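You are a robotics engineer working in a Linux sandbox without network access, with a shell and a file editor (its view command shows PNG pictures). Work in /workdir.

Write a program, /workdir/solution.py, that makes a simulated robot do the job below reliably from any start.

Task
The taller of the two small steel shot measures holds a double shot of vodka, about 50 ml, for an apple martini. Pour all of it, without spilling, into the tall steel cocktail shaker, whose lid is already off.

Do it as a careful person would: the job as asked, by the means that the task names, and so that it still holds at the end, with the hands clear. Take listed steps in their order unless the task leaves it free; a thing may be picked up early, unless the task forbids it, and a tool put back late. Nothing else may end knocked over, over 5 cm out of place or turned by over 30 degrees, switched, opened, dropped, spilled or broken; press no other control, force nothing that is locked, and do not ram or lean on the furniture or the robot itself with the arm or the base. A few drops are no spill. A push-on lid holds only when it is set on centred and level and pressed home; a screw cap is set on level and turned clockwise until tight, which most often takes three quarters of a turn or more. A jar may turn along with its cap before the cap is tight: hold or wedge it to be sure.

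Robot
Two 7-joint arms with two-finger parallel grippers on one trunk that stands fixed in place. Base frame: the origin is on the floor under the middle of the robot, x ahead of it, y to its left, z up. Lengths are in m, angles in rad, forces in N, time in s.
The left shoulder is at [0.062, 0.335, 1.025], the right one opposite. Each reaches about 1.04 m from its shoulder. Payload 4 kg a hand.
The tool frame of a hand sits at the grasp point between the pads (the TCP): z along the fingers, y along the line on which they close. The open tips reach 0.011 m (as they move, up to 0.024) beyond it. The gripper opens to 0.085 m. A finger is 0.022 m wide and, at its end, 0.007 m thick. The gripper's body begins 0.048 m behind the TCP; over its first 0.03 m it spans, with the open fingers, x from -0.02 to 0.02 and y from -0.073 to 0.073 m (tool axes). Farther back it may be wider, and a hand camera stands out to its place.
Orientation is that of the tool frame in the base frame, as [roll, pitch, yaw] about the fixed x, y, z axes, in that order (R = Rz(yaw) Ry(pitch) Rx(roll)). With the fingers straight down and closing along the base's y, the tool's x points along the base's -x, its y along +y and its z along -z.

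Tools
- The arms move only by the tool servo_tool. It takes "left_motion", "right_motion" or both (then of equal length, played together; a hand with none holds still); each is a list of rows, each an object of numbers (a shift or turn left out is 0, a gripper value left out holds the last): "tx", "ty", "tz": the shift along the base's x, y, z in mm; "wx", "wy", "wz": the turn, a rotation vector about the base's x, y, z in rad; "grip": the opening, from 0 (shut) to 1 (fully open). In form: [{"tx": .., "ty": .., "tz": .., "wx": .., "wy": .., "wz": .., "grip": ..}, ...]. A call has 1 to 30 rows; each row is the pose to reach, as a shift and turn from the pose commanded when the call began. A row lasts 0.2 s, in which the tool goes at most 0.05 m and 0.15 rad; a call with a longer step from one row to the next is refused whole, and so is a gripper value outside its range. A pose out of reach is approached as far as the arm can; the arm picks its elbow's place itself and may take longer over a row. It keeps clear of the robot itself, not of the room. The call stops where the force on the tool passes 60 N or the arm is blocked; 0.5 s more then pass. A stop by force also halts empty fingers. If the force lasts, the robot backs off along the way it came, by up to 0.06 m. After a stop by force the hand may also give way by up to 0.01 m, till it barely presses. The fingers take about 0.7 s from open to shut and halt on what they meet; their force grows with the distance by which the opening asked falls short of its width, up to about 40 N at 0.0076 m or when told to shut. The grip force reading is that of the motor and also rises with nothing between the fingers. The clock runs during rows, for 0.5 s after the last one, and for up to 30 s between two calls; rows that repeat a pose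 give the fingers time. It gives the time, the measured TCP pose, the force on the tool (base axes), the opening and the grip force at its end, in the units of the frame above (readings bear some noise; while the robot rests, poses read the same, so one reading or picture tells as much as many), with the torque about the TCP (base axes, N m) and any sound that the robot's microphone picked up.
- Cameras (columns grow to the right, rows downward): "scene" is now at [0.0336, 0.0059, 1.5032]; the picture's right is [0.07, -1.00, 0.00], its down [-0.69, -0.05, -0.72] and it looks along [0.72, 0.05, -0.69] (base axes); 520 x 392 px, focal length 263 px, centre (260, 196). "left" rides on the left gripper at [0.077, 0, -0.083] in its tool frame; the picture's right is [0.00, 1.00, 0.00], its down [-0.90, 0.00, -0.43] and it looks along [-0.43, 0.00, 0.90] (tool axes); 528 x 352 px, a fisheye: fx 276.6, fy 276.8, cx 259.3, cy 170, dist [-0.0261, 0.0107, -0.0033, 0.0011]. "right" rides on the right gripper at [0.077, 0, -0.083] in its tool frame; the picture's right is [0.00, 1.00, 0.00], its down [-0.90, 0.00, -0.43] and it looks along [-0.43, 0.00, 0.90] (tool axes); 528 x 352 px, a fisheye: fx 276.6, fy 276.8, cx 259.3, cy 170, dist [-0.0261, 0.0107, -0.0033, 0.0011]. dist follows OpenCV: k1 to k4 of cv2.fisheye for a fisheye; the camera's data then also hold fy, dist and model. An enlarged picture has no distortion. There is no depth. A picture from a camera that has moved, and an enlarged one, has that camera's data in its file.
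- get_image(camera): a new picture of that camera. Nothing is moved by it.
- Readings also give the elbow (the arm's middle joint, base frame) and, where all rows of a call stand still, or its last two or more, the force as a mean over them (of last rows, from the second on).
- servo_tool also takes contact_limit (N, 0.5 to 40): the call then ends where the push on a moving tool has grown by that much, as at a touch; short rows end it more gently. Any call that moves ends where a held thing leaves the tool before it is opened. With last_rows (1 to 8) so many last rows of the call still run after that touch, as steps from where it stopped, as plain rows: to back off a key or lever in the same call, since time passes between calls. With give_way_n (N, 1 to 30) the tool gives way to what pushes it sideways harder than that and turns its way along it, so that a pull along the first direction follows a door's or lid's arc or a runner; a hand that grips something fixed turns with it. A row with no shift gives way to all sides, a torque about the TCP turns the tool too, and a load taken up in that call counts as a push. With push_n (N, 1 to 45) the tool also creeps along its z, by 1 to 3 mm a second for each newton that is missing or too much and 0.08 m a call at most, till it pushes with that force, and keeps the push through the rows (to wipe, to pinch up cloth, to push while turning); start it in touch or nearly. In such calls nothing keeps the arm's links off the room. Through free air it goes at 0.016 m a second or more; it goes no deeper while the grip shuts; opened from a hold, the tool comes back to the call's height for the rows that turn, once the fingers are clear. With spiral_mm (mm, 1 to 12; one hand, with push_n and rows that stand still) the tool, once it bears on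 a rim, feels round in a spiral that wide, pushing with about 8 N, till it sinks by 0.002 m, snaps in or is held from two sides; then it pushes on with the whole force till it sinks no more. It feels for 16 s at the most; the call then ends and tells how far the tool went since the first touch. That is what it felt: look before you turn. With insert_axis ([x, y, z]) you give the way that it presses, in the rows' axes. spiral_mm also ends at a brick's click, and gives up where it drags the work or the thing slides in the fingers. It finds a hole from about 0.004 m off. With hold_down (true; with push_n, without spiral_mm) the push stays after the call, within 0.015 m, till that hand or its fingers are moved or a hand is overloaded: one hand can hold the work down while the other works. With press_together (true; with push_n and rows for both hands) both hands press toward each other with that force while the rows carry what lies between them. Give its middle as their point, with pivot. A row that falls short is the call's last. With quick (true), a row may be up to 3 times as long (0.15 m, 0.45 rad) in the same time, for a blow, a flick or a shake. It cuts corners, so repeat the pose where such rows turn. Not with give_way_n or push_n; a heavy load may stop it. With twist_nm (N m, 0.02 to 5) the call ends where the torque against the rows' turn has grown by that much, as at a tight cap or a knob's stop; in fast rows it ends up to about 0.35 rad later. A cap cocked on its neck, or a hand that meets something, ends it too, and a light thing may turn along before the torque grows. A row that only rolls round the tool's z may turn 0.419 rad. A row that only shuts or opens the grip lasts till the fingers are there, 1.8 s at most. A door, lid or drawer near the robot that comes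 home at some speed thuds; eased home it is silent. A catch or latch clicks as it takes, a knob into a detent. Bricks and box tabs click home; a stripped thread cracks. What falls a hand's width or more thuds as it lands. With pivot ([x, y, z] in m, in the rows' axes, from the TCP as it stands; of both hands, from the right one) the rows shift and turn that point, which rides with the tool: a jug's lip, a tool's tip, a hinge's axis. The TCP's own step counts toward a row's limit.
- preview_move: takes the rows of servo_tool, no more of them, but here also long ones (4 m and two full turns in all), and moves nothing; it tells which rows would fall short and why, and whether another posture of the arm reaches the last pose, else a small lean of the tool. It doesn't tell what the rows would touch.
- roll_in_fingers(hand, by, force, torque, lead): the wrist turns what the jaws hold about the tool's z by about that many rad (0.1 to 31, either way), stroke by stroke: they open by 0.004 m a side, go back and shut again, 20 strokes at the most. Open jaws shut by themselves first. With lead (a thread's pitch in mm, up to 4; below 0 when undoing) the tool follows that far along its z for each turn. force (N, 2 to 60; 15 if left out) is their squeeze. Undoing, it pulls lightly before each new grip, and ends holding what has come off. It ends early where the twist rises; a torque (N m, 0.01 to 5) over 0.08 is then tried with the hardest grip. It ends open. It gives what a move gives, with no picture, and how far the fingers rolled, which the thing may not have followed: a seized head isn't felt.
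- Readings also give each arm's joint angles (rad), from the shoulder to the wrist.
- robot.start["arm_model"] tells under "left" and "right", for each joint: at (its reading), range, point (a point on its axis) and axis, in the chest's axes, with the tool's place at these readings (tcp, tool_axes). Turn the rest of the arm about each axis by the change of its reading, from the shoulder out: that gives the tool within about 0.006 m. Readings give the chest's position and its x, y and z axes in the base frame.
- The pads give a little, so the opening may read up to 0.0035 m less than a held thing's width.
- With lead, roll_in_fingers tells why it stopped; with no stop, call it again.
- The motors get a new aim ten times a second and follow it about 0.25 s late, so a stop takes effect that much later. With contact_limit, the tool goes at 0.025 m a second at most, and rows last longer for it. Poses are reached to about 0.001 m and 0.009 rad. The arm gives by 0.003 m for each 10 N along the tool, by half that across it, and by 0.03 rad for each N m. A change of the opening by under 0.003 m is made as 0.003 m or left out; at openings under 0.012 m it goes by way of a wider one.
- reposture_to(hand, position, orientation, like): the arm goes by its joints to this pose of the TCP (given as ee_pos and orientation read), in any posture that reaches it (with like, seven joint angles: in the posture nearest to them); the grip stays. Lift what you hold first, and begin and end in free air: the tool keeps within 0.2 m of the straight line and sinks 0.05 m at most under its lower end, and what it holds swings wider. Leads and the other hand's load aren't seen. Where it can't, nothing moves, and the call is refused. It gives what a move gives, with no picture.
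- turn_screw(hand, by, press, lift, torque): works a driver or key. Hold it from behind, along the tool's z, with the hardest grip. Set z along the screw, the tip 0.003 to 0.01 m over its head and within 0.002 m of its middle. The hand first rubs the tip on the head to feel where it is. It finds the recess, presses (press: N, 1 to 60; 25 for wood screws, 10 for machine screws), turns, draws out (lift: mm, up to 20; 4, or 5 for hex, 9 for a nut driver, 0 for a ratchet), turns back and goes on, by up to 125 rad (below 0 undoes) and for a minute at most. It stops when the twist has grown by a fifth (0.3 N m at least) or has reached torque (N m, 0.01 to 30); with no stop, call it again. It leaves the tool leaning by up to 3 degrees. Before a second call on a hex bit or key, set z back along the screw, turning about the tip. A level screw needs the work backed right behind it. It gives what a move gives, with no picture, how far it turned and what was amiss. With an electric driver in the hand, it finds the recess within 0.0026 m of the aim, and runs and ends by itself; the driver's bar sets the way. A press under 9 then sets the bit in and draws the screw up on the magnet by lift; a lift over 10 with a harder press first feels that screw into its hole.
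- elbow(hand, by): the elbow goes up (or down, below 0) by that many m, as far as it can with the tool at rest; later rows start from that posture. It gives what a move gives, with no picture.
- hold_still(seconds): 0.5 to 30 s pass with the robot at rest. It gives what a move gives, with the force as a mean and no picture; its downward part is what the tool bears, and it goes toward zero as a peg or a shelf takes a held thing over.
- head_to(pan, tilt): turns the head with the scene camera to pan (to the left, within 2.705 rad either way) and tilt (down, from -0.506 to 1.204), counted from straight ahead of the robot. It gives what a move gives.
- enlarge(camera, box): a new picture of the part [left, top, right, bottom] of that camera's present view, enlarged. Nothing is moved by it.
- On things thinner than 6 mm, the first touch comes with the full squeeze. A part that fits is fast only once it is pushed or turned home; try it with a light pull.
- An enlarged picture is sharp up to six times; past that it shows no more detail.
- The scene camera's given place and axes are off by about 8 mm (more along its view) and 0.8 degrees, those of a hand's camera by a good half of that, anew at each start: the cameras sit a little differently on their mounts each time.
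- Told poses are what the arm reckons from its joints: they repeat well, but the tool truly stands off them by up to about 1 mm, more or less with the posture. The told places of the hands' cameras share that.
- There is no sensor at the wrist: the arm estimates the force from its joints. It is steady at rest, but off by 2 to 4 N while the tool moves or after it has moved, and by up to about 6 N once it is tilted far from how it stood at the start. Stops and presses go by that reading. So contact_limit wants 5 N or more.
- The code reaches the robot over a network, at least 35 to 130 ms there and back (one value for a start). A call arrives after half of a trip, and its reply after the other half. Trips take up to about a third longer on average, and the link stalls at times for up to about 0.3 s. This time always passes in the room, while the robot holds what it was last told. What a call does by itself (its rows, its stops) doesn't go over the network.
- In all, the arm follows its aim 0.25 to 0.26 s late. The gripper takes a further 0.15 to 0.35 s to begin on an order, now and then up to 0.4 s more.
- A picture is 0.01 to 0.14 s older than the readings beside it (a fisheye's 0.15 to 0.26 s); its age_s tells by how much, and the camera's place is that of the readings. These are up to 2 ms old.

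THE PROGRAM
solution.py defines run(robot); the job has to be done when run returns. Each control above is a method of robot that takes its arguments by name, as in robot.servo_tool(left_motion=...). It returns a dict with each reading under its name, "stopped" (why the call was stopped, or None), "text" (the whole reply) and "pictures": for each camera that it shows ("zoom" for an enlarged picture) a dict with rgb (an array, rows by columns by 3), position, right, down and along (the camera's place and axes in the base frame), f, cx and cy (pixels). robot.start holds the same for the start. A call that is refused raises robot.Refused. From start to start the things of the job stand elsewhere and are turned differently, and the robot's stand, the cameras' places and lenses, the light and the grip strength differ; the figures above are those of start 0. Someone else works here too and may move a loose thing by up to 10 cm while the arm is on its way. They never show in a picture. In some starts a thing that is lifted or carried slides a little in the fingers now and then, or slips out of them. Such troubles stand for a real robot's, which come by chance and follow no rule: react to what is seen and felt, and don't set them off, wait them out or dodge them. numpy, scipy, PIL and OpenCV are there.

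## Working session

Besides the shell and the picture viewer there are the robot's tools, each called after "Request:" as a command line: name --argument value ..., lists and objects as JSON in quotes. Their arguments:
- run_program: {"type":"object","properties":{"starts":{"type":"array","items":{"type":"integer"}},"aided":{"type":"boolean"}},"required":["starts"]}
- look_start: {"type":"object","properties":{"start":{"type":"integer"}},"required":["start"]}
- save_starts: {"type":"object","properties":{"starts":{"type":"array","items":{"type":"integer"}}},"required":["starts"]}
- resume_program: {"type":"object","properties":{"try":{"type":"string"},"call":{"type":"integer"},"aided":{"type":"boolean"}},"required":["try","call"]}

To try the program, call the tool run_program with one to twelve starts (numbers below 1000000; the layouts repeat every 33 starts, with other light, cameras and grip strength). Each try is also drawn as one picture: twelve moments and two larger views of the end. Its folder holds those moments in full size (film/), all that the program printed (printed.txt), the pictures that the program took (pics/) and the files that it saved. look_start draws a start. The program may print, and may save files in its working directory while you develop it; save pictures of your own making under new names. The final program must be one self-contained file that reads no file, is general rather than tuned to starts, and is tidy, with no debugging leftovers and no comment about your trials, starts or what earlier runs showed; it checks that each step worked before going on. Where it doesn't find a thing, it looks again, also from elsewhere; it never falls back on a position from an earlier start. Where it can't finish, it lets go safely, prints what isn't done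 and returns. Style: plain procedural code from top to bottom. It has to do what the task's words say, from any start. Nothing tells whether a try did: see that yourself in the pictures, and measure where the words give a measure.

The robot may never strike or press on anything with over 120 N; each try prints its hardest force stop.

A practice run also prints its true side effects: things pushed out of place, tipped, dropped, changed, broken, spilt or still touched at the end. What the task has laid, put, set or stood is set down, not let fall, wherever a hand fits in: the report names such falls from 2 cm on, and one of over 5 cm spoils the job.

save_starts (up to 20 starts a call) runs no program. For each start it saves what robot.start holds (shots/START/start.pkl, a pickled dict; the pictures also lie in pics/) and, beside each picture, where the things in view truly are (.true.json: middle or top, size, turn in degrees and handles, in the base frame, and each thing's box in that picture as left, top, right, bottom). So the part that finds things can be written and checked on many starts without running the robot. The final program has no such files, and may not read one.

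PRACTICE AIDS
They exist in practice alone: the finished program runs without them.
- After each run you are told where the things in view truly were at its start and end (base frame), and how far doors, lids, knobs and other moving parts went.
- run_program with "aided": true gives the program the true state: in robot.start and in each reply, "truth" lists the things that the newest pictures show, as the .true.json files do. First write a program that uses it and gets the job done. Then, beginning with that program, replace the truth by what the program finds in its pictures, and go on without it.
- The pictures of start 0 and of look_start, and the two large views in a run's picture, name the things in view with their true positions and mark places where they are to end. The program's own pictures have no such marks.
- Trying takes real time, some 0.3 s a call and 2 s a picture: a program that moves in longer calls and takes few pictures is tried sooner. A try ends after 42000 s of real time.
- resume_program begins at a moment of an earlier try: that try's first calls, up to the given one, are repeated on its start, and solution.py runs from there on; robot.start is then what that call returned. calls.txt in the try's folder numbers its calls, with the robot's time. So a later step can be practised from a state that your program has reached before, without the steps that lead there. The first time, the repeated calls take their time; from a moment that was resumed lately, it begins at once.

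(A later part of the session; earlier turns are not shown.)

```bash
cd /workdir; cat src/a_head.py src/b_geom.py src/c_plan.py
```

```text
"""Pour the double shot measure into the open cocktail shaker, then stand the measure back.

Both vessels are found by fitting their outlines to the pictures. One hand takes the measure
from the side, tips it over the shaker in a direction that keeps the stream off the fingers,
and sets it down where it stood. If it slips out, it is found again and stood in its place.

Lengths are in m and angles in rad. A tool's pose is (position, rotation). A vessel's place
is (foot, axis): the middle of its foot and the direction from there to its mouth.
"""
import itertools

import cv2
import numpy as np
from scipy import ndimage
from scipy.spatial.transform import Rotation

UP = np.array([0.0, 0.0, 1.0])
HANDS = ("left", "right")
WORKTOP = 0.92

# Height, radii at the mouth and the foot and bulge of the wall; then the share of the outline
# that has to be in view, and the share of that which has to lie on edges of the picture.
MEASURE = {"name": "double measure", "height": 0.076, "mouth": 0.0181, "foot": 0.0184, "belly": 0.0002,
           "shown": 0.6, "good fit": 0.65}
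SHAKER = {"name": "shaker", "height": 0.135, "mouth": 0.0427, "foot": 0.0303, "belly": 0.0015,
          "shown": 0.2, "good fit": 0.55}
SLIPPED_MEASURE = dict(MEASURE, may_lie=True)
# Rings on the measure: height, radius, half of the arc that shows, and number of samples.
RIM_RINGS = ((0.076, 0.0172, 3.0, 24), (0.076, 0.0184, 3.0, 24))
GROOVE_RINGS = ((0.031, 0.0184, 1.0, 12), (0.018, 0.0184, 1.0, 12))
FOOT_RINGS = ((0.0, 0.0184, 1.3, 20),)

FULL_OPENING = 0.085
LOOSE_OPENING = 0.06
PAD = (0.0214, 0.0069, 0.035)
PAD_TIP = 0.009         # of the open pads beyond the TCP
GRIP_HEIGHT = 0.041     # of the pads' middle over the measure's foot
GRIP_AHEAD = 0.008      # of the measure's axis beyond the TCP
HOVER_HEIGHT = 0.235    # of the TCP over the worktop, where the arm changes its posture
CARRY_HEIGHT = 0.157    # of the full measure's foot over the worktop, which clears the shaker
RETURN_GAP = 0.03       # to the worktop and the shaker on the way back
POUR_GAP = 0.010        # between the shaker and anything that moves during the pour
FULL_TILT = np.radians(116)
EMPTY_TILT = np.radians(105)
HEAD_TILT = 0.65


# ---------------------------------------------------------------- geometry

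def unit(v):
    return v / np.maximum(np.linalg.norm(v, axis=-1, keepdims=True), 1e-12)


def turn(vector):
    return Rotation.from_rotvec(vector).as_matrix()


def turn_between(first, second):
    return Rotation.from_matrix(second @ np.swapaxes(first, -1, -2)).as_rotvec()


def bearing(v):
    return np.arctan2(v[1], v[0])


def toward(heading):
    return np.array([np.cos(heading), np.sin(heading), 0])


def apart(a, b):
    """Distance between two points as seen from above."""
    return np.linalg.norm((a - b)[..., :2], axis=-1)


def facing(heading, pitch):
    """Tool rotation with the camera on top and the fingers along a heading, pitched down."""
    return turn(UP * heading) @ turn([0, pitch, 0]) @ np.array([[0, 0, 1.0], [0, -1, 0], [1, 0, 0]])


def upright(place):
    return place[1][2] > 0.5


def on_worktop(place):
    """The nearest place in which the measure stands or lies on the worktop."""
    if upright(place):
        return np.r_[place[0][:2], WORKTOP], UP
    return np.r_[place[0][:2], WORKTOP + MEASURE["foot"]], toward(bearing(place[1]))


def square_round(middle, span, step):
    """A level grid of points."""
    ticks = np.arange(-span, span, step)
    return middle + np.stack([*np.meshgrid(ticks, ticks), np.zeros((len(ticks), len(ticks)))], -1)


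def gap_between(first, second):
    """Distance and angle from one pose to another."""
    return np.linalg.norm(second[0] - first[0]), np.linalg.norm(turn_between(first[1], second[1]))


def part_way(first, second, part):
    return first[0] + part * (second[0] - first[0]), turn(part * turn_between(first[1], second[1])) @ first[1]


def paced(poses, speed=0.23, pace=0.3):
    """One pose a row along a path, from rest to rest, within a speed (m/s) and an acceleration (m/s^2)."""
    marks = np.cumsum([0] + [max(*np.multiply(gap_between(*pair), [1, 0.33]), 1e-6) for pair in zip(poses, poses[1:])])
    for count in itertools.count(1):
        from_rest = np.minimum(np.arange(count), np.arange(count)[::-1]) + 0.6
        steps = 0.2 * np.minimum(0.2 * pace * from_rest, speed)
        if steps.sum() >= marks[-1]:
            break
    stations = np.interp(steps.cumsum() / steps.sum() * marks[-1], marks, np.arange(len(poses))) - 1e-9
    return [part_way(poses[int(station)], poses[int(station) + 1], station % 1) for station in stations]


def hand_balls(opening, held=None):
    """Balls (x, y, z, radius; tool frame) that cover the hand, the wrist and a held measure."""
    half = opening / 2
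    balls = [(0, 0, -0.078, 0.036), (0.083, 0, -0.096, 0.024), (-0.044, 0, -0.1, 0.025), (-0.044, 0, -0.12, 0.025)]
    balls += [(0, 0, z, 0.048) for z in (-0.12, -0.16, -0.21, -0.26, -0.31)]
    balls += [(0.056, y, -0.153, 0.027) for y in (-0.03, 0, 0.03)]
    for side in (1, -1):
        balls += [(0, side * (half + 0.006), z - 0.2 * opening, 0.014) for z in (0.02, 0.008, -0.004)]
        balls += [(0, side * (half + 0.011), -0.022 - 0.2 * opening, 0.021),
                  (0, side * (half / 2 + 0.034), -0.05, 0.02), (0, side * 0.052, -0.064, 0.022)]
    if held is not None:
        foot, axis = held
        balls += [(*(foot + z * axis), 0.021) for z in np.linspace(0.01, MEASURE["height"] - 0.01, 5)]
    return np.array(balls)


def shaker_gap(centres, radii, shaker):
    """Least distance from balls to the shaker, taken as a solid and given by its foot."""
    height = centres[..., 2] - shaker[2]
    wall = np.interp(height, [0, SHAKER["height"]], [SHAKER["foot"] + 3 * SHAKER["belly"], SHAKER["mouth"]])
    out, over = apart(centres, shaker) - wall, height - SHAKER["height"]
    return (np.hypot(np.maximum(out, 0), np.maximum(over, 0)) - radii).min(-1)


def hand_gap(pose, balls, shaker):
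    return shaker_gap(pose[0] + balls[:, :3] @ pose[1].T, balls[:, 3], shaker)


def worktop_gap(pose, balls):
    return (pose[0][2] + balls[:, :3] @ pose[1][2] - balls[:, 3]).min() - WORKTOP


def just_above(pose, balls, shaker, gap):
    """The pose raised until, from there up, the balls keep a gap to the shaker."""
    rises = np.arange(0, 0.25, 0.001)
    gaps = shaker_gap(pose[0] + balls[:, :3] @ pose[1].T + rises[:, None, None] * UP, balls[:, 3], shaker)
    return pose[0] + np.max(rises[gaps < gap], initial=0) * UP, pose[1]


def gripped(pose, place):
    """The measure's place in the tool frame, called held, once the closing pads have centred and aligned it."""
    axis = unit(place[1] @ pose[1] * [1, 0, 1])
    return (place[0] + GRIP_HEIGHT * place[1] - pose[0]) @ pose[1] * [1, 0, 1] - GRIP_HEIGHT * axis, axis


def holding(held, heading, tilt=0.0, lip=0.0):
    """Tool rotation that tilts the held measure toward a point of its rim, and that point (tool frame).

    lip counts round the rim from the point farthest from the wrist. The fingers keep the heading.
    """
    foot, axis = held
    ahead = unit(UP - axis[2] * axis)
    outward = np.cos(lip) * ahead + np.sin(lip) * np.cross(axis, ahead)
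    up = np.cos(tilt) * axis - np.sin(tilt) * outward
    level = unit(UP - up[2] * up)
    rotation = turn(UP * heading) @ np.array([level, np.cross(up, level), up])
    return rotation, foot + MEASURE["height"] * axis + MEASURE["mouth"] * outward, outward


def resting(held, heading, spot, tilt=0.0):
    """Tool pose at which the held measure stands on a spot or, tilted by a right angle, lies on it."""
    rotation = holding(held, heading, tilt)[0]
    middle = spot + (GRIP_HEIGHT * np.cos(tilt) + MEASURE["foot"] * np.sin(tilt)) * UP
    return middle - rotation @ (held[0] + GRIP_HEIGHT * held[1]), rotation


def approach_poses(place, heading, pitch):
    """Tool poses on the way to the measure: above it, just before it and around it."""
    rotation = facing(heading, pitch)
    around = place[0] + GRIP_HEIGHT * place[1] - GRIP_AHEAD * rotation[:, 2] + (0 if upright(place) else 0.003) * UP
    before = around - 0.053 * rotation[:, 2] + 0.012 * UP
    above = np.r_[before[:2] - (0.01 if upright(place) else 0.08) * rotation[:2, 2], WORKTOP + HOVER_HEIGHT]
    return [(above, rotation), (before, rotation), (around, rotation)]


def waiting_pose(held, heading, lip, shaker):
    """Tool pose beside the shaker's mouth, from which the hand's camera sees past the measure."""
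    return resting(held, heading, shaker - 0.1 * toward(heading + np.sign(lip) * np.pi / 4) + CARRY_HEIGHT * UP)


def pouring_pose(held, heading, lip, shaker, tilt):
    """Tool pose with the measure's lip over the shaker's mouth, as low as the hand allows."""
    rotation, spout, outward = holding(held, heading, tilt, lip)
    way = rotation @ (np.cos(tilt) * outward + np.sin(tilt) * held[1])
    lead = np.interp(np.degrees(tilt), [0, 30, 60, 90], [0.012, 0.012, 0.0, -0.004])
    position = shaker + (SHAKER["height"] + 0.02) * UP + lead * way - rotation @ spout
    return just_above((position, rotation), hand_balls(2 * MEASURE["foot"], held), shaker, POUR_GAP)


def pour_path(pose, held, heading, lip, shaker):
    """Tool poses from a lifted measure to the end of its pour."""
    waiting = waiting_pose(held, heading, lip, shaker)
    poses = [part_way(pose, waiting, part) for part in (0.2, 0.4, 0.6, 0.8, 1)]
    return poses + [pouring_pose(held, heading, lip, shaker, tilt) for tilt in np.linspace(0, FULL_TILT, 9)]


def return_path(pose, end, held, shaker):
    """Tool poses that bring the held measure over where it is to rest, no higher than needed, and then down."""
    balls = hand_balls(2 * MEASURE["foot"], held)
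    poses = [part_way(pose, end, part) for part in np.linspace(0, 1, 16)]
    heights = [just_above((position + (RETURN_GAP - worktop_gap((position, rotation), balls)) * UP, rotation),
                          balls, shaker, RETURN_GAP)[0][2] for position, rotation in poses]
    heights = np.maximum.accumulate(heights[::-1])[::-1]
    heights = itertools.accumulate([heights[0], *heights], lambda last, needed: max(last - 0.03, needed))
    return [(np.r_[position[:2], z], rotation) for (position, rotation), z in zip(poses, heights)] + [end]


# ---------------------------------------------------------------- arm model and planning

def arm_at(start, hand, joints):
    """TCP positions, tool rotations, joint points and joint axes for rows of joint angles."""
    model = start["arm_model"][hand]
    joints = np.atleast_2d(joints)
    rotation = np.tile(np.transpose(start["chest axes"]), (len(joints), 1, 1))
    shift = np.tile(start["chest position"], (len(joints), 1))
    points, axes = [], []
    for k in range(7):
        points.append(rotation @ model["point"][k] + shift)
        axes.append(rotation @ model["axis"][k])
        rotation = turn(axes[k] * (joints[:, k:k + 1] - model["at"][k])) @ rotation
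        shift = points[k] - rotation @ model["point"][k]
    tool = rotation @ np.transpose(model["tool_axes"])
    return rotation @ model["tcp"] + shift, tool, np.stack(points, 1), np.stack(axes, 1)


def arm_toward(start, hand, joints, positions, rotations, rounds):
    """Damped least-squares steps toward one pose for each row of joints; also what each still misses."""
    low, high = np.transpose(start["arm_model"][hand]["range"])
    for _ in range(rounds):
        position, tool, points, axes = arm_at(start, hand, joints)
        miss = np.hstack([positions - position, 0.3 * turn_between(tool, rotations)])
        slope = np.concatenate([np.cross(axes, position[:, None] - points), 0.3 * axes], 2)
        off_limits = -0.06 * ((2 * joints - low - high) / (high - low)) ** 9
        wanted = miss[..., None] - slope.transpose(0, 2, 1) @ off_limits[..., None]
        step = off_limits + (slope @ np.linalg.solve(slope.transpose(0, 2, 1) @ slope + 1e-4 * np.eye(6), wanted))[..., 0]
        joints = np.clip(joints + step / np.maximum(1, np.abs(step).max(1, keepdims=True) / 0.4), low, high)
    return joints, np.linalg.norm(miss, axis=1), points


def folded(start, hand, direction):
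    """Joint angles with the hand high, close to its shoulder and on the given side of it."""
    return np.array([direction * start["arm_model"][hand]["axis"][0][2], 0, 0, 1.25, 0, 1.7, 0])


def shoulder_of(start, hand):
    return np.array(start["chest position"]) + start["arm_model"][hand]["point"][1]


def to_wrist(start, hand, pose):
    """From the shoulder to the middle of the wrist, with the tool at a pose."""
    model = start["arm_model"][hand]
    return pose[0] - np.linalg.norm(np.subtract(model["tcp"], model["point"][5])) * pose[1][:, 2] - shoulder_of(start, hand)


def within_reach(start, hand, pose):
    links = np.diff(np.array(start["arm_model"][hand]["point"])[[1, 3, 5]], axis=0)
    return np.linalg.norm(to_wrist(start, hand, pose)) < np.linalg.norm(links, axis=1).sum()


def trace(job, hand, joints, paths):
    """Follow one path of poses from each row of joints: the cost (infinite if it fails) and the last joints."""
    low, high = np.transpose(job["start"]["arm_model"][hand]["range"])
    worst, travel = np.zeros(len(paths)), np.zeros(len(paths))
    for poses in zip(*paths):
        after, miss, points = arm_toward(job["start"], hand, joints, *map(np.array, zip(*poses)), 6)
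        step = np.abs(after - joints).max(1)
        room = np.minimum(after - low, high - after).min(1)
        forearm = np.linspace(points[:, 3], points[:, 5], 6, axis=1)
        fails = ((miss > 0.005) | (shaker_gap(forearm, 0.055, job["shaker"]) < 0.03)
                 | (forearm[..., 2].min(1) < WORKTOP + 0.08))
        strain = (4 * np.maximum(0.35 - room, 0) + 3 * np.maximum(0.75 - after[:, 3], 0)
                  + 3 * np.maximum(0.35 - np.abs(after[:, 5]), 0)
                  + 10 * np.maximum(WORKTOP + 0.28 - points[:, 3, 2], 0)
                  + 5 * ((room < 0.03) | (step > 0.9) | (apart(forearm, np.zeros(3)).min(1) < 0.2)))
        worst = np.maximum(worst, np.where(fails, np.inf, strain))
        travel += step ** 2
        joints = after
    return worst + 0.5 * travel, joints


def ranked(job, hand, plans):
    """Those plans whose path the arm can follow from their joints, the cheapest first."""
    if not plans:
        return []
    costs, ends = trace(job, hand, np.array([plan["joints"] for plan in plans]), [plan["path"] for plan in plans])
    plans = [dict(plan, cost=plan["cost"] + cost, last_joints=end) for plan, cost, end in zip(plans, costs, ends)]
    return sorted((plan for plan in plans if plan["cost"] < np.inf), key=lambda plan: plan["cost"])


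def pour_plans(job, hand, joints, pose, held):
    """Ways to pour from a pose with the measure in the hand."""
    straight = bearing(job["shaker"] - shoulder_of(job["start"], hand))
    ways = itertools.product(straight + np.radians(np.arange(-72, 73, 12)), np.radians([40, -40, 55, -55, 70, -70]))
    return ranked(job, hand, [{"heading": heading, "lip": lip, "cost": 3 * abs(lip), "joints": joints,
                               "path": pour_path(pose, held, heading, lip, job["shaker"])} for heading, lip in ways])


def return_plans(job, hand, joints, pose, held):
    """Ways to stand the held measure in its place or, failing that, to lay it behind that for a better grip."""
    shaker, balls, plans = job["shaker"], hand_balls(LOOSE_OPENING), []
    outward = bearing(job["home"] - shoulder_of(job["start"], hand))
    tilts = [0] if job["vodka"] == "in the measure" else [0, np.pi / 2]
    for heading, tilt in itertools.product(outward + np.radians(np.arange(-180, 180, 12)), tilts):
        spot = job["home"] + (0.04 if tilt else 0) * toward(bearing(job["home"]))
        spot = spot + max((0.13 if tilt else 0.075) - apart(spot, shaker), 0) * unit(spot - shaker)
        end = resting(held, heading, spot, tilt)
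        gap = min(hand_gap((end[0] + rise * UP, end[1]), balls, shaker) for rise in (0, 0.04, 0.08, 0.12))
        if gap > 0.006 and worktop_gap(end, balls[balls[:, 2] < -0.06]) > 0 and within_reach(job["start"], hand, end):
            cost = 60 * max(0.04 - gap, 0) + (45 + 15 * toward(outward) @ end[1] @ held[1] if tilt else 0)
            plans.append({"heading": heading, "spot": spot, "tilt": tilt, "cost": cost, "joints": joints,
                          "path": return_path(pose, end, held, shaker)})
    return ranked(job, hand, plans)


def grip_choices(place):
    """Heading, pitch, cost and a first guess at the wrist's joints for each way to grip the measure."""
    if upright(place):
        return [(bearing(place[0]) + aside, pitch, 0.5 * aside ** 2 + 3 * pitch, (0, -0.6, 0))
                for aside in np.radians(np.arange(-90, 91, 10)) for pitch in np.radians([20, 32])]
    return [(bearing(end * place[1]) + skew, pitch, 12 * skew ** 2, (0, 0.9, roll)) for end in (1, -1)
            for skew in (0, 0.25, -0.25, 0.5, -0.5) for pitch in np.radians([32, 45, 65, 110, 125]) for roll in (-1.5, 1.5)]


def grip_plans(job, hand):
    """Ways to take the measure with a hand and lift it."""
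    start, balls, plans = job["start"], hand_balls(FULL_OPENING), []
    for heading, pitch, cost, wrist in grip_choices(job["measure"]):
        above, before, around = approach_poses(job["measure"], heading, pitch)
        lifted = (around[0] + (CARRY_HEIGHT if job["vodka"] == "in the measure" else RETURN_GAP) * UP, around[1])
        path = [part_way(*pair, part) for pair in ((above, before), (around, lifted)) for part in np.linspace(0, 1, 5)]
        gap = min(hand_gap(pose, balls, job["shaker"]) for pose in path)
        if gap > 0.008:
            swing = folded(start, hand, bearing(to_wrist(start, hand, above)))[0]
            plans.append({"hand": hand, "heading": heading, "pitch": pitch, "cost": cost + 60 * max(0.045 - gap, 0),
                          "path": path, "held": gripped(around, job["measure"]), "joints": [swing, 0.4, 0, 1.9, *wrist]})
    if not plans:
        return []
    firsts = map(np.array, zip(*[plan["path"][0] for plan in plans]))
    postures, _, _ = arm_toward(start, hand, np.array([plan["joints"] for plan in plans]), *firsts, 30)
    return ranked(job, hand, [dict(plan, joints=joints) for plan, joints in zip(plans, postures)])


def whole_plans(job):
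    """Grips of either hand, each with the ways to go on from it, the cheapest first."""
    onward_plans = pour_plans if job["vodka"] == "in the measure" else return_plans
    plans = []
    for hand in HANDS:
        for plan in grip_plans(job, hand)[:6 if upright(job["measure"]) else 24]:
            onward = onward_plans(job, hand, plan["last_joints"], plan["path"][-1], plan["held"])
            if onward:
                plans.append(dict(plan, cost=plan["cost"] + onward[0]["cost"], onward=onward))
    return sorted(plans, key=lambda plan: plan["cost"])
```

```bash
cd /workdir; cat src/d_see.py src/e_move.py
```

```text
# ---------------------------------------------------------------- reading pictures

def camera_axes(picture):
    return np.array([picture["right"], picture["down"], picture["along"]])


def project(picture, points):
    x, y, z = np.moveaxis((points - picture["position"]) @ camera_axes(picture).T, -1, 0)
    if picture.get("model") == "fisheye":
        radius = np.maximum(np.hypot(x, y), 1e-9)
        angle = np.arctan2(radius, z)
        scale = angle * np.polyval([*picture["dist"][::-1], 1], angle ** 2) / radius
    else:
        scale = 1 / np.maximum(z, 1e-3)
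    return np.stack([picture["cx"] + picture["f"] * scale * x,
                     picture["cy"] + picture.get("fy", picture["f"]) * scale * y], -1) - 0.5


def in_frame(picture, pixels, border=3):
    return np.all((pixels >= border) & (pixels < np.array(picture["rgb"].shape[1::-1]) - border), -1)


def brightness(picture, blur=0.8):
    """Logarithmic grey values, so that contrasts don't depend on the light."""
    grey = picture["rgb"].astype(np.float32).mean(2)
    return cv2.GaussianBlur(np.log(grey + 0.15 * float(np.percentile(grey, 90)) + 1), (0, 0), blur)


def sample(image, pixels):
    return ndimage.map_coordinates(image, [pixels[..., 1], pixels[..., 0]], order=1, mode="nearest")


def spokes(axis, offset, angles):
    """Unit vectors square to an axis, at angles round it from the side on which an offset lies."""
    aside = unit(np.cross(axis, offset))[..., None, :]
    return np.cos(angles)[..., None] * np.cross(aside, axis) + np.sin(angles)[..., None] * aside


def outline(vessel, foot, axis, eye, every=1):
    """Points, tangents and part names of a vessel's outline as an eye sees it; foot may hold many feet."""
    parts = np.repeat(["mouth", "foot", "wall"], [60, 16, 36])[::every]
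    rise = np.r_[np.ones(60), np.zeros(16), np.tile(np.linspace(0.05, 0.95, 18), 2)][::every, None]
    sweep = np.r_[np.linspace(-0.98, 0.98, 60), np.linspace(-0.9, 0.9, 16), np.repeat([1, -1], 18)][::every]
    taper = (vessel["mouth"] - vessel["foot"]) / vessel["height"]
    over, out = ((eye - foot) @ axis)[..., None], np.linalg.norm(np.cross(axis, eye - foot), axis=-1, keepdims=True)
    graze = np.arccos(np.clip((vessel["foot"] + taper * over) / out, -1, 1))
    outward = spokes(axis, eye - foot, sweep * np.where((parts == "mouth") & (over > vessel["height"]), np.pi, graze))
    radius = vessel["foot"] + rise * vessel["height"] * taper + 4 * rise * (1 - rise) * vessel["belly"]
    tangents = np.where(parts[:, None] == "wall", axis + taper * outward, np.cross(axis, outward))
    return foot[..., None, :] + rise * vessel["height"] * axis + radius * outward, tangents, parts


def ring_outline(rings, axis, offset):
    """Points (from the foot) and tangents of rings on the measure, as seen from an offset."""
    outward = [spokes(axis, offset, np.linspace(-half, half, count)) for _, _, half, count in rings]
    points = [ring[0] * axis + ring[1] * out for ring, out in zip(rings, outward)]
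    return np.vstack(points), np.cross(axis, np.vstack(outward))


def finger_outline(opening):
    """Points, tangents and part names (tool frame) of the open pads' edges that the hand's camera sees."""
    edges = (("111", "101"), ("101", "001"), ("001", "000"), ("000", "100"), ("100", "110"), ("110", "111"), ("101", "100"))
    points, tangents = [], []
    for side, edge in itertools.product((1, -1), edges):
        first, second = ((np.array(list(corner), float) - [0.5, 0, 1]) * PAD + [0, opening / 2, PAD_TIP] for corner in edge)
        points += list(np.linspace(first, second, 16)[3:-3] * [1, side, 1])
        tangents += [unit(second - first)] * 10
    return np.array(points), np.array(tangents), np.array(["pad"] * len(points))


def behind_balls(eye, points, balls):
    """Which points are hidden from the eye by any of the balls (base frame)."""
    rays, offsets = unit(points - eye), balls[:, :3] - eye
    depth = rays @ offsets.T
    crossed = (offsets ** 2).sum(1) - depth ** 2 < balls[:, 3] ** 2
    return np.any(crossed & (depth > 0.04) & (depth < np.linalg.norm(points - eye, axis=-1, keepdims=True)), -1)


def drawn(picture, points, tangents):
    """An outline's pixels, with the directions along it and across it."""
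    pixels = project(picture, points)
    along = unit(project(picture, points + 1e-4 * tangents) - pixels)
    return pixels, along, along[..., ::-1] * [1, -1]


def edge_agreement(picture, points, tangents, blur):
    """For each point of many outlines, how well (-1 to 1) the picture's edges run along it, to within a blur (px)."""
    down, right = np.gradient(brightness(picture))
    doubled = ndimage.gaussian_filter(((right + 1j * down) / (np.hypot(right, down) + 0.008)) ** 2, blur)
    pixels, _, across = drawn(picture, points, tangents)
    return in_frame(picture, pixels) * np.real(sample(doubled, pixels) * (across[..., 0] - 1j * across[..., 1]) ** 2)


def fit_edges(picture, model, spread, searches, cover=None):
    """Fit model(values) -> outline to a picture's edges, from values of zero with the given spread.

    searches holds the half-widths (m) in which edges are sought, round by round; cover holds balls that
    may hide some of the outline. Gives the values and, for each point, its part, whether it is in view
    and whether it lies on an edge.
    """
    image = brightness(picture)
    slopes = np.gradient(image)[::-1]
    values, spread = np.zeros(len(spread)), np.array(spread)
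    for search in searches:
        points, tangents, parts = model(values)
        pixels, along, across = drawn(picture, points, tangents)
        seen = in_frame(picture, pixels)
        if cover is not None:
            seen &= ~behind_balls(picture["position"], points, cover)
        per_metre = picture["f"] / np.linalg.norm(points.mean(0) - picture["position"])
        width = max(search * per_metre, 2.0)
        offsets = np.arange(-width - 1, width + 1.1, 0.25)
        strip = (pixels[:, None, None] + offsets[:, None, None] * across[:, None, None]
                 + np.linspace(-2, 2, 5)[:, None] * along[:, None, None])
        slope = np.stack([sample(s, strip).mean(2) for s in slopes], -1)
        strength = np.abs((slope * across[:, None]).sum(2)) - 1.5 * np.abs((slope * along[:, None]).sum(2))
        peaks = np.zeros_like(strength)
        peaks[:, 1:-1] = (strength[:, 1:-1] > strength[:, :-2]) & (strength[:, 1:-1] >= strength[:, 2:])
        peaks *= np.maximum(strength, 0)
        best = np.argmax(peaks / (peaks + 0.03) * np.exp(-0.5 * (offsets / width) ** 2), 1)
        miss, found = offsets[best], peaks[np.arange(len(best)), best]
        moves = np.stack([((project(picture, model(values + step)[0]) - pixels) * across).sum(1) / 1e-5
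                          for step in 1e-5 * np.eye(len(values))], 1)
        change = np.zeros(len(values))
        for scale in np.geomspace(width, max(0.15 * width, 0.7), 6):
            weight = seen * found / (found + 0.02) / (1 + ((miss - moves @ change) / scale) ** 2) ** 2 / 10
            change = np.linalg.solve(moves.T @ (weight[:, None] * moves) + np.diag(spread ** -2),
                                     moves.T @ (weight * miss) - values / spread ** 2)
        values = values + change
    on_edge = (found > 0.007) & (np.abs(miss - moves @ change) < max(0.0008 * per_metre, 1.2))
    return values, parts, seen, on_edge


def fit_quality(vessel, rims, pixels, parts, seen, on_edge):
    """Share of a vessel's visible outline that lies on edges, but no more than that of each of the given rims."""
    steps = np.linalg.norm(np.diff(pixels, axis=0), axis=1)
    lengths = np.minimum(np.r_[steps, np.inf], np.r_[np.inf, steps])
    weights = seen * lengths / lengths.sum()
    if min(seen[parts == rim].mean() for rim in rims) < 0.3 or weights.sum() < vessel["shown"]:
        return 0.0
    return min(weights @ on_edge / (weights.sum() + 0.05), *(on_edge[seen & (parts == rim)].mean() + 0.1 for rim in rims))


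def best_peaks(score, size, least, count):
    """Rows and columns of the highest local maxima of a map."""
    peaks = (score == ndimage.maximum_filter(score, size)) & (score > least)
    return [tuple(peak) for peak in np.argwhere(peaks)[np.argsort(-score[peaks])[:count]]]


def standing_places(picture, vessel, middle, span, cover, count):
    """Places of likely upright vessels near a point: the picture is redrawn from above and searched for dark mouths."""
    step = vessel["mouth"] / 10
    feet = square_round(np.r_[middle[:2], WORKTOP], span + 12 * step, step)
    pixels = project(picture, feet + vessel["height"] * UP)
    blur = max(0.4 * step * picture["f"] / np.linalg.norm(middle - picture["position"]), 0.5)
    slopes = np.gradient(cv2.GaussianBlur(sample(brightness(picture, blur), pixels), (0, 0), 1.0))[::-1]
    hidden = behind_balls(picture["position"], feet[::4, ::4] + vessel["height"] * UP, cover)
    hidden = hidden.repeat(4, 0).repeat(4, 1)[:len(feet), :len(feet)]
    weight = (in_frame(picture, pixels) & ~hidden) / (np.hypot(*slopes) + 0.03)
    offsets = square_round(np.zeros(3), 12.5, 1)[..., :2] + 0.5
    ring = np.exp(-0.5 * (np.linalg.norm(offsets, axis=2) - 9.8) ** 2 / 0.6 ** 2)
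    score = sum(cv2.filter2D(slopes[k] * weight, -1, unit(offsets)[..., k] * ring / ring.sum()) for k in (0, 1))
    return [(feet[peak], UP) for peak in best_peaks(score, 11, 0.12, count)]


def lying_places(picture, middle, span, cover, count):
    """Places near a point where the measure is likely to lie on its side."""
    eye, step, half = picture["position"], 0.002 + span / 120, MEASURE["height"] / 2
    middles = square_round(np.r_[middle[:2], WORKTOP + MEASURE["foot"]], span, step)
    blur = 0.5 * step * picture["f"] / np.linalg.norm(middle - eye)
    axes = np.array([toward(bearing(eye - middle) + aside) for aside in np.radians(np.arange(-90, 91, 10))])
    scores = np.array([edge_agreement(picture, *outline(MEASURE, middles - half * axis, axis, eye, 4)[:2], blur).mean(-1)
                       for axis in axes]) * ~behind_balls(eye, middles, cover)
    axes = axes[scores.argmax(0)]
    return [(middles[peak] - half * axes[peak], axes[peak]) for peak in best_peaks(scores.max(0), 7, 0.1, count)]


def mouth_ahead(picture, place):
    """A lying measure's place the right way round: both ends are hollow, but the grooves are nearer the foot."""
    places, scores = [place, (place[0] + MEASURE["height"] * place[1], -place[1])], []
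    for foot, axis in places:
        points, tangents = ring_outline(GROOVE_RINGS, axis, picture["position"] - foot)
        blur = 0.0015 * picture["f"] / np.linalg.norm(foot - picture["position"])
        scores.append(edge_agreement(picture, foot + points, tangents, blur).mean())
    return places[np.argmax(scores)]


def fit_vessel(picture, vessel, place, cover):
    """The quality (0 to 1) and the place of a vessel's outline when fitted to the picture from a rough place."""
    def model(values):
        axis = unit(place[1] + np.r_[values[3:5], 0])
        shape = dict(vessel, foot=vessel["foot"] * (1 + values[5]))
        return outline(shape, middle + values[:3] - half * axis, axis, picture["position"])

    half = vessel["height"] / 2
    middle = place[0] + half * place[1]
    lean = 0.006 if upright(place) else 0.2
    spread = [0.04, 0.04, 0.004 + 0.02 * np.linalg.norm(middle - picture["position"]), lean, lean, 0.025]
    values, *fit = fit_edges(picture, model, spread, vessel["mouth"] * np.array([0.2, 0.15, 0.1, 0.06, 0.04]), cover)
    # Seen from the side, many things have a vessel's walls, so both of its ends have to show.
    rims = ["mouth"] if unit(picture["position"] - middle) @ place[1] > 0.25 else ["mouth", "foot"]
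    quality = fit_quality(vessel, rims, project(picture, model(values)[0]), *fit) * (abs(values[2]) < 3 * spread[2])
    axis = UP if upright(place) else unit(place[1] + np.r_[values[3:5], 0])
    fitted = middle + np.r_[values[:2], 0] - half * axis, axis
    return quality, fitted if upright(place) else mouth_ahead(picture, fitted)


def vessels_in(picture, vessel, guess, span, cover, count):
    """Vessels of this kind within a span of a guessed place, as (quality, place), the best first."""
    middle = guess[0] + vessel["height"] / 2 * guess[1]
    places = [guess] + standing_places(picture, vessel, middle, span, cover, count)
    if vessel.get("may_lie"):
        places += lying_places(picture, middle, span, cover, count)
    return sorted((fit_vessel(picture, vessel, place, cover) for place in places), key=lambda item: -item[0])


def camera_offset(picture, pose, opening):
    """How far a hand's camera sits off its told position (tool frame), by its open fingers; None if unclear."""
    points, tangents, parts = finger_outline(opening)
    points, tangents = pose[0] + points @ pose[1].T, tangents @ pose[1].T
    grid = np.array(list(itertools.product(np.arange(-0.018, 0.0181, 0.001), repeat=3)))
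    rough = grid[np.argmax(edge_agreement(picture, points[::3] - grid[:, None], tangents[::3], 1.5).mean(1))]
    fine, _, _, on_edge = fit_edges(picture, lambda v: (points - rough - v, tangents, parts),
                                    [0.003] * 3, [0.001, 0.0006, 0.0004])
    return (rough + fine) @ pose[1] if on_edge.mean() > 0.6 else None


def held_in(picture, pose, held):
    """The measure's place (tool frame) after it may have slid or swung in the pads; None if its mouth doesn't show."""
    foot, axis = held
    points, tangents = ring_outline(RIM_RINGS + GROOVE_RINGS + FOOT_RINGS, axis, -UP)
    top, points = foot + MEASURE["height"] * axis, points - MEASURE["height"] * axis
    if unit((picture["position"] - pose[0]) @ pose[1] - top) @ axis < 0.3:
        return None
    rim = np.abs(points @ axis) < 0.001
    best = np.zeros(4)
    for blur, steps, counts in ((5, [0.0015, 0, 0.0015, 0.1], [11, 0, 9, 3]),
                                (2, [0.001, 0.001, 0.001, 0.02], [3, 1, 3, 8]),
                                (1.2, [0.0004, 0.0003, 0.0004, 0.008], [3, 2, 3, 2])):
        grid = best + steps * np.array(list(itertools.product(*[range(-count, count + 1) for count in counts])))
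        swings = turn(grid[:, 3:] * [0, 1, 0])
        rotations = (pose[1] @ swings).transpose(0, 2, 1)
        tops = pose[0] + (top + grid[:, :3]) @ pose[1].T
        agreement = edge_agreement(picture, tops[:, None] + points @ rotations, tangents @ rotations, blur)
        # Seen almost along the axis, the rings on the wall merge with the rim and tell nothing.
        off_axis = np.linalg.norm(np.cross(picture["position"] - tops, axis @ rotations), axis=1, keepdims=True)
        agreement[:, ~rim] *= np.clip((off_axis - MEASURE["mouth"] - 0.003) / 0.008, 0, 1)
        pick = np.argmax(agreement.mean(1) - 0.15 * np.abs(grid[:, 3]) - np.linalg.norm(grid[:, :3], axis=1))
        best = grid[pick]
    if agreement[pick, rim].mean() < 0.3:
        return None
    return top + best[:3] - MEASURE["height"] * swings[pick] @ axis, swings[pick] @ axis


# ---------------------------------------------------------------- moving

def pose_of(job, hand=None):
    """The measured pose of a hand, by default the working one."""
    readings, hand = job["readings"], hand or job["hand"]
    return np.array(readings[hand + "_ee_pos"]), Rotation.from_euler("xyz", readings[hand + "_orientation"]).as_matrix()


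def rows_for(job, poses):
    """The poses as the argument of servo_tool or preview_move."""
    position, rotation = pose_of(job)
    rows = [np.r_[1000 * (pose[0] - position), turn_between(rotation, pose[1])].tolist() for pose in poses]
    return {job["hand"] + "_motion": [dict(zip(("tx", "ty", "tz", "wx", "wy", "wz"), row)) for row in rows]}


def reachable(job, poses):
    return "fall short" not in job["robot"].preview_move(**rows_for(job, poses))["text"]


def play(job, poses, **options):
    """Go through poses, one a row; tells whether the tool came to the last."""
    for first in range(0, len(poses), 30):
        job["readings"] = job["robot"].servo_tool(**rows_for(job, poses[first:first + 30]), **options)
        if job["readings"]["stopped"]:
            return False
    return np.all(np.less(gap_between(pose_of(job), poses[-1]), [0.005, 0.04]))


def glide(job, *poses, **limits):
    """Take the working hand smoothly through poses; tells whether it came to the last."""
    return play(job, paced([pose_of(job), *poses], **limits))


def set_fingers(job, openings):
    rows = [{"grip": float(opening / FULL_OPENING)} for opening in openings]
    job["readings"] = job["robot"].servo_tool(**{job["hand"] + "_motion": rows})


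def wait(job, seconds):
    job["readings"] = job["robot"].hold_still(seconds=seconds)


def take_posture(job, hand, joints):
    """Bring an empty arm into a posture; tells whether it got there."""
    position, rotation, _, _ = arm_at(job["start"], hand, joints)
    try:
        job["readings"] = job["robot"].reposture_to(
            hand=hand, position=position[0].tolist(), like=joints.tolist(),
            orientation=Rotation.from_matrix(rotation[0]).as_euler("xyz").tolist())
    except job["robot"].Refused:
        return False
    return np.linalg.norm(pose_of(job, hand)[0] - position[0]) < 0.01


def fold(job, hand, direction):
    """Draw an empty hand up to its shoulder, then swing the arm to a direction."""
    out = pose_of(job, hand)[0] - shoulder_of(job["start"], hand)
    if np.linalg.norm(out[:2]) > 0.45 or out[2] < 0.2:
        take_posture(job, hand, folded(job["start"], hand, bearing(out)))
    return take_posture(job, hand, folded(job["start"], hand, direction))


def park(job, hand):
    """Fold an arm to its own side, out of the head's view and of the other arm's way."""
    return fold(job, hand, 1.5 if hand == "left" else -1.6)
```

```bash
cd /workdir; cat src/f_look.py src/g_job.py
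```

```text
# ---------------------------------------------------------------- looking

def corrected(job, camera, picture):
    if camera not in job["offsets"]:
        return picture
    return dict(picture, position=picture["position"] + pose_of(job, camera)[1] @ job["offsets"][camera])


def whole_view(job, camera):
    picture = job["robot"].get_image(camera=camera)["pictures"][camera]
    if camera == "scene":
        job["scene"] = picture
    return corrected(job, camera, picture)


def camera_now(job, camera):
    """The data of a camera where it now is, without a new picture."""
    if camera == "scene":
        return job["scene"]
    picture = job["start"]["pictures"][camera]
    then, now = pose_of({"readings": job["start"]}, camera), pose_of(job, camera)
    rotation = now[1] @ then[1].T
    axes = {name: rotation @ picture[name] for name in ("right", "down", "along")}
    return corrected(job, camera, dict(picture, position=now[0] + rotation @ (picture["position"] - then[0]), **axes))


def cover_of(job, camera):
    """Balls (base frame) on the parts of the arms that may hide something from a camera."""
    cover = []
    for hand in HANDS:
        position, rotation = pose_of(job, hand)
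        balls = hand_balls(job["readings"][hand + "_opening"], job["held"] if hand == job["hand"] else None)
        balls = balls[balls[:, 2] > -0.08] if hand == camera else balls
        cover.append(np.c_[position + balls[:, :3] @ rotation.T, balls[:, 3]])
        joints = arm_at(job["start"], hand, job["readings"][hand + "_joint angles"])[2][0]
        links = np.linspace(joints[[1, 3]], joints[[3, 5]], 9).reshape(-1, 3)
        cover.append(np.c_[links, np.full(len(links), 0.06)])
    return np.vstack(cover)


def in_sight(job, camera, vessel, place):
    """Whether enough of the mouth of a vessel at this place would show to a camera."""
    view = camera_now(job, camera)
    points, _, parts = outline(vessel, *place, view["position"])
    shown = in_frame(view, project(view, points)) & ~behind_balls(view["position"], points, cover_of(job, camera))
    return shown[parts == "mouth"].mean() > 0.35


def close_view(job, camera, vessel, place, margin):
    """An enlarged picture of a vessel's place and a margin round it."""
    view = camera_now(job, camera)
    size = np.array(view["rgb"].shape[1::-1])
    pixels = np.clip(project(view, outline(vessel, *place, view["position"])[0]), 0, size)
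    half = np.ptp(pixels, axis=0).max() / 2 + margin * view["f"] / np.linalg.norm(place[0] - view["position"])
    half = np.clip(half, 33, size[1] / 2)
    middle = np.clip((pixels.min(0) + pixels.max(0)) / 2, half, size - half)
    box = np.r_[middle - half, middle + half].round().astype(int).tolist()
    return corrected(job, camera, job["robot"].enlarge(camera=camera, box=box)["pictures"]["zoom"])


def seen_at(job, camera, vessel, place, margin):
    """The vessel's place if a close look shows it within a margin of this one, else None."""
    picture = close_view(job, camera, vessel, place, margin)
    quality, best = vessels_in(picture, vessel, place, margin, cover_of(job, camera), 4)[0]
    return best if quality >= vessel["good fit"] else None


def seen_near(job, camera, vessel, guess, span):
    """The vessel's place if it shows within a span of a guess and a close look bears that out, else None."""
    for quality, place in vessels_in(whole_view(job, camera), vessel, guess, span, cover_of(job, camera), 20)[:3]:
        place = seen_at(job, camera, vessel, place, 0.02) if quality > 0.42 else None
        if place is not None:
            return place
    return None


def turn_head(job, pan):
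    if np.abs(np.subtract(job["readings"]["head pan, tilt"], [pan, HEAD_TILT])).max() > 0.02:
        job["readings"] = job["robot"].head_to(pan=float(pan), tilt=HEAD_TILT)


def search(job, vessel):
    """Look for a vessel all over the worktop: with the head, turning it, then with the hands' cameras."""
    first = job["start"]["head pan, tilt"][0]
    for pan in first + np.array([0, -0.55, 0.55, -1.1, 1.1]):
        turn_head(job, pan)
        place = seen_near(job, "scene", vessel, (0.7 * toward(pan) + WORKTOP * UP, UP), 0.55)
        if place is not None:
            return place
    for hand in HANDS:
        for direction in first + np.array([0, -0.6, 0.6]):
            if take_posture(job, hand, folded(job["start"], hand, direction) - [0, 0, 0, 0, 0, 0.8, 0]):
                ahead = pose_of(job, hand)[0] + 0.1 * toward(direction)
                place = seen_near(job, hand, vessel, (np.r_[ahead[:2], WORKTOP], UP), 0.45)
                if place is not None:
                    break
        park(job, hand)
        if place is not None:
            return place
    raise RuntimeError(f"the {vessel['name']} is nowhere to be seen")


def look_again(job, vessel, place, cameras):
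    """Where a vessel now is that was last seen at a place; None if none of the cameras shows it."""
    for camera in cameras:
        if camera == "scene" and abs(bearing(place[0]) - job["readings"]["head pan, tilt"][0]) > 0.45:
            turn_head(job, bearing(place[0]))
            whole_view(job, camera)
        found = seen_at(job, camera, vessel, place, 0.035) if in_sight(job, camera, vessel, place) else None
        found = found or seen_near(job, camera, vessel, place, 0.3 if vessel.get("may_lie") else 0.16)
        if found:
            return found
    return None


def calibrate(job):
    """Learn where the working hand's camera really sits, if that is still unknown."""
    hand = job["hand"]
    if hand not in job["offsets"]:
        offset = camera_offset(whole_view(job, hand), pose_of(job), job["readings"][hand + "_opening"])
        if offset is not None:
            job["offsets"][hand] = offset


def carried_place(job):
    """The held measure's place in the base frame."""
    position, rotation = pose_of(job)
    return position + rotation @ job["held"][0], rotation @ job["held"][1]


def feels_measure(job):
    return abs(job["readings"][job["hand"] + "_opening"] - 2 * MEASURE["foot"]) < 0.0045


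def still_held(job):
    """Feel whether the measure is in the fingers; note how it now lies there, or else where it left them."""
    if job["held"] is None:
        return False
    if not feels_measure(job):
        print("The measure slipped out of the fingers.")
        job["measure"], job["held"] = (np.r_[pose_of(job)[0][:2], WORKTOP], UP), None
        return False
    foot, axis = job["held"]
    picture = close_view(job, job["hand"], MEASURE, carried_place(job), 0.02)
    new_foot, new_axis = held_in(picture, pose_of(job), job["held"]) or job["held"]
    shift = new_foot - foot + GRIP_HEIGHT * (new_axis - axis)
    if np.linalg.norm(new_axis - axis) > 0.025:
        job["held"] = new_foot, new_axis
    elif np.linalg.norm(shift) > 0.002:
        job["held"] = foot + shift, axis
    return True


# ---------------------------------------------------------------- the job

def follow_shaker(job, cameras):
    """Look where the shaker stands now; tells whether it was seen."""
    place = look_again(job, SHAKER, (job["shaker"], UP), cameras)
    if place is not None:
        job["shaker"] = place[0]
    return place is not None


def follow_measure(job, leeway):
    """Look where the measure is now; tells whether that is within a leeway of where it was."""
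    foot, axis = job["measure"]
    place = look_again(job, MEASURE if upright(job["measure"]) else SLIPPED_MEASURE, job["measure"], [job["hand"]])
    if place is None:
        return False
    job["measure"] = place
    return apart(place[0], foot) < leeway and place[1] @ axis > 0.98


def find_measure(job):
    """Look for the measure after the hand has left it, from near by or else with the arm out of the way."""
    place = look_again(job, SLIPPED_MEASURE, job["measure"], [job["hand"], "scene"])
    if place is None:
        park(job, job["hand"])
        place = search(job, SLIPPED_MEASURE)
    job["measure"] = place
    if not upright(place) and job["vodka"] == "in the measure":
        job["vodka"] = "spilt"


def hover(job):
    """Bring the better suited hand above the measure, posed so that what follows is within reach."""
    start = job["start"]
    for plan in whole_plans(job)[:8]:
        hand = plan["hand"]
        if job["hand"] not in (None, hand):
            park(job, job["hand"])
        job["hand"] = hand
        if np.abs(plan["joints"] - job["readings"][hand + "_joint angles"]).max() > 0.8:
            fold(job, hand, bearing(plan["path"][0][0] - shoulder_of(start, hand)))
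        if take_posture(job, hand, plan["joints"]):
            if any(reachable(job, plan["path"] + way["path"]) for way in plan["onward"][:4]):
                return plan
    raise RuntimeError("neither arm can take the measure in a way that serves")


def clear_hand(job):
    """Take the empty hand up over the top of the shaker, then a little back for a better view, and open it."""
    position, rotation = pose_of(job)
    above = np.r_[position[:2], max(position[2], WORKTOP + HOVER_HEIGHT)]
    glide(job, (above, rotation), (above - 0.06 * rotation[:, 2] * [1, 1, 0], rotation))
    set_fingers(job, [FULL_OPENING])


def reach_around(job, plan):
    """Bring the open fingers round the measure, looking at every stage; False if things have moved."""
    balls = hand_balls(FULL_OPENING)
    calibrate(job)
    if not follow_measure(job, 0.05):
        return False
    for stage, part in ((0, 0.45), (0, 1), (1, 1)):
        if apart(job["shaker"], pose_of(job)[0]) < 0.35:
            follow_shaker(job, [job["hand"], "scene"])
        poses = approach_poses(job["measure"], plan["heading"], plan["pitch"])
        target = part_way(poses[stage], poses[stage + 1], part)
        way = [part_way(pose_of(job), target, share) for share in (0.25, 0.5, 0.75, 1)]
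        if min(hand_gap(pose, balls, job["shaker"]) for pose in way) < 0.004 or not glide(job, target):
            return False
        calibrate(job)
        if not follow_measure(job, 0.02):
            return False
    for _ in range(2):
        target = approach_poses(job["measure"], plan["heading"], plan["pitch"])[2]
        if np.all(np.abs((target[0] - pose_of(job)[0]) @ target[1]) < [0.003, 0.0008, 0.003]):
            break
        if not (glide(job, target) and follow_measure(job, 0.005)):
            return False
    return True


def take_measure(job):
    """Close the fingers on the measure, in small steps so as not to jolt it; tells whether they hold it."""
    if not reach_around(job, hover(job)):
        return False
    width = 2 * MEASURE["foot"]
    set_fingers(job, width + np.array([0.035, 0.022, 0.0099]))
    for step in (0.0066, 0.0033, 0.0, -0.0033, -0.0066, -0.0099):
        set_fingers(job, [width + step])
    if not feels_measure(job):
        set_fingers(job, [FULL_OPENING])
        return False
    job["held"] = gripped(pose_of(job), job["measure"])
    job.setdefault("home", np.r_[job["measure"][0][:2], WORKTOP])
    return True


def lift(job, height):
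    """Raise the measure straight up; tells whether it is still held."""
    position, rotation = pose_of(job)
    arrived = glide(job, (position + height * UP, rotation), pace=0.4)
    if still_held(job) and not arrived:
        raise RuntimeError("the measure could not be lifted")
    return job["held"] is not None


def choose(job, planner):
    """The best of a planner's ways that the arm can reach from where it is, or None."""
    joints = np.array(job["readings"][job["hand"] + "_joint angles"])
    for way in planner(job, job["hand"], joints, pose_of(job), job["held"])[:16]:
        if reachable(job, way["path"]):
            return way
    return None


def carry_to_shaker(job):
    """See the shaker from close by and bring the measure over its mouth; gives the way to pour, or None."""
    hand = job["hand"]
    follow_shaker(job, [camera for camera in (hand, "scene") if in_sight(job, camera, SHAKER, (job["shaker"], UP))])
    for _ in range(5):
        way = choose(job, pour_plans)
        if way is None:
            return None
        expected = job["shaker"]
        glide(job, waiting_pose(job["held"], way["heading"], way["lip"], expected))
        if not still_held(job):
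            return None
        if not follow_shaker(job, [hand]):
            position, rotation = pose_of(job)
            glide(job, (position - 0.1 * rotation[:, 2], rotation))
            if not (still_held(job) and follow_shaker(job, [hand, "scene"])):
                return None
        elif apart(job["shaker"], expected) < 0.05:
            arrived = glide(job, pouring_pose(job["held"], way["heading"], way["lip"], job["shaker"], 0))
            if not still_held(job):
                return None
            # The hand now hides a shaker that stands in its place.
            seen = seen_near(job, hand, SHAKER, (job["shaker"], UP), 0.1)
            if seen and apart(seen[0], job["shaker"]) > 0.012:
                job["shaker"] = seen[0]
            elif arrived:
                return way
    return None


def tilt_of(job):
    return np.arccos(np.clip(carried_place(job)[1][2], -1, 1))


def tilt_through(job, way, first, last):
    """Bring the measure over the shaker and take it from one tilt to another."""
    tilts = np.linspace(first, last, int(abs(last - first) / 0.07) + 2)
    poses = [pouring_pose(job["held"], way["heading"], way["lip"], job["shaker"], tilt) for tilt in tilts]
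    return play(job, paced([pose_of(job), poses[0]]) + paced(poses))


def pour(job, way):
    """Tip the measure out, let it drain, see that it hangs mouth down over the shaker, and right it."""
    tilt = 0
    for _ in range(3):
        tilt_through(job, way, tilt, FULL_TILT)
        wait(job, 2.5)
        if not still_held(job):
            job["vodka"] = "spilt"
            return
        tilt = tilt_of(job)
        if tilt > EMPTY_TILT:
            job["vodka"] = "in the shaker"
            break
    tilt_through(job, way, tilt, 0)
    still_held(job)


def put_back(job):
    """Take the held measure to where it stood, feel for the worktop and let go."""
    way = choose(job, return_plans)
    if way is None:
        raise RuntimeError("the measure's place is out of reach")
    glide(job, *way["path"][:-1], speed=0.23 if job["vodka"] == "in the measure" else 0.12)
    if not still_held(job):
        return
    glide(job, resting(job["held"], way["heading"], way["spot"] + 0.012 * UP, way["tilt"]))
    if not still_held(job):
        return
    play(job, [resting(job["held"], way["heading"], way["spot"] + height * UP, way["tilt"])
               for height in np.arange(0.009, -0.016, -0.0015)], contact_limit=6)
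    set_fingers(job, [0.034, 0.038, 0.042, 0.05, LOOSE_OPENING])
    job["measure"], job["held"] = on_worktop(carried_place(job)), None


def set_down_here(job):
    """Lower the held measure onto the worktop beside the shaker, let go and draw the hand away."""
    position, rotation = pose_of(job)
    balls, away = hand_balls(LOOSE_OPENING, job["held"]), unit(job["home"] - job["shaker"])
    drop = worktop_gap((position, rotation), balls) * UP
    while min(hand_gap((position - part * drop, rotation), balls, job["shaker"]) for part in (0.3, 0.6, 1)) < 0.01:
        position = position + 0.01 * away
    if glide(job, (position, rotation)):
        play(job, paced([pose_of(job), (position - drop - 0.025 * UP, rotation)], 0.025), contact_limit=6)
        set_fingers(job, [0.034, 0.038, 0.042, 0.05, LOOSE_OPENING])
        clear_hand(job)


def work(job):
    """Take up the measure until it has been emptied and stands in its place."""
    for hand in HANDS:
        park(job, hand)
    job["measure"] = search(job, MEASURE)
    job["shaker"] = search(job, SHAKER)[0]
    for _ in range(12):
        if take_measure(job):
            if job["vodka"] == "in the measure":
                way = lift(job, CARRY_HEIGHT) and carry_to_shaker(job)
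                if way:
                    pour(job, way)
            else:
                lift(job, RETURN_GAP)
            if job["held"] is not None:
                put_back(job)
            wait(job, 1.0)
        clear_hand(job)
        find_measure(job)
        if job["vodka"] != "in the measure" and upright(job["measure"]) and apart(job["measure"][0], job["home"]) < 0.04:
            return
        if not follow_shaker(job, [job["hand"], "scene"]):
            park(job, job["hand"])
            job["shaker"] = search(job, SHAKER)[0]
    raise RuntimeError("the measure is not back in its place")


def run(robot):
    job = {"robot": robot, "start": robot.start, "readings": robot.start, "scene": robot.start["pictures"]["scene"],
           "offsets": {}, "hand": None, "held": None, "vodka": "in the measure"}
    try:
        work(job)
    except (RuntimeError, robot.Refused) as trouble:
        print(f"Not done: {trouble}.")
        if job["held"] is not None:
            set_down_here(job)
    print(f"{'Poured' if job['vodka'] == 'in the shaker' else 'Not done'}: the vodka is {job['vodka']}.")
```

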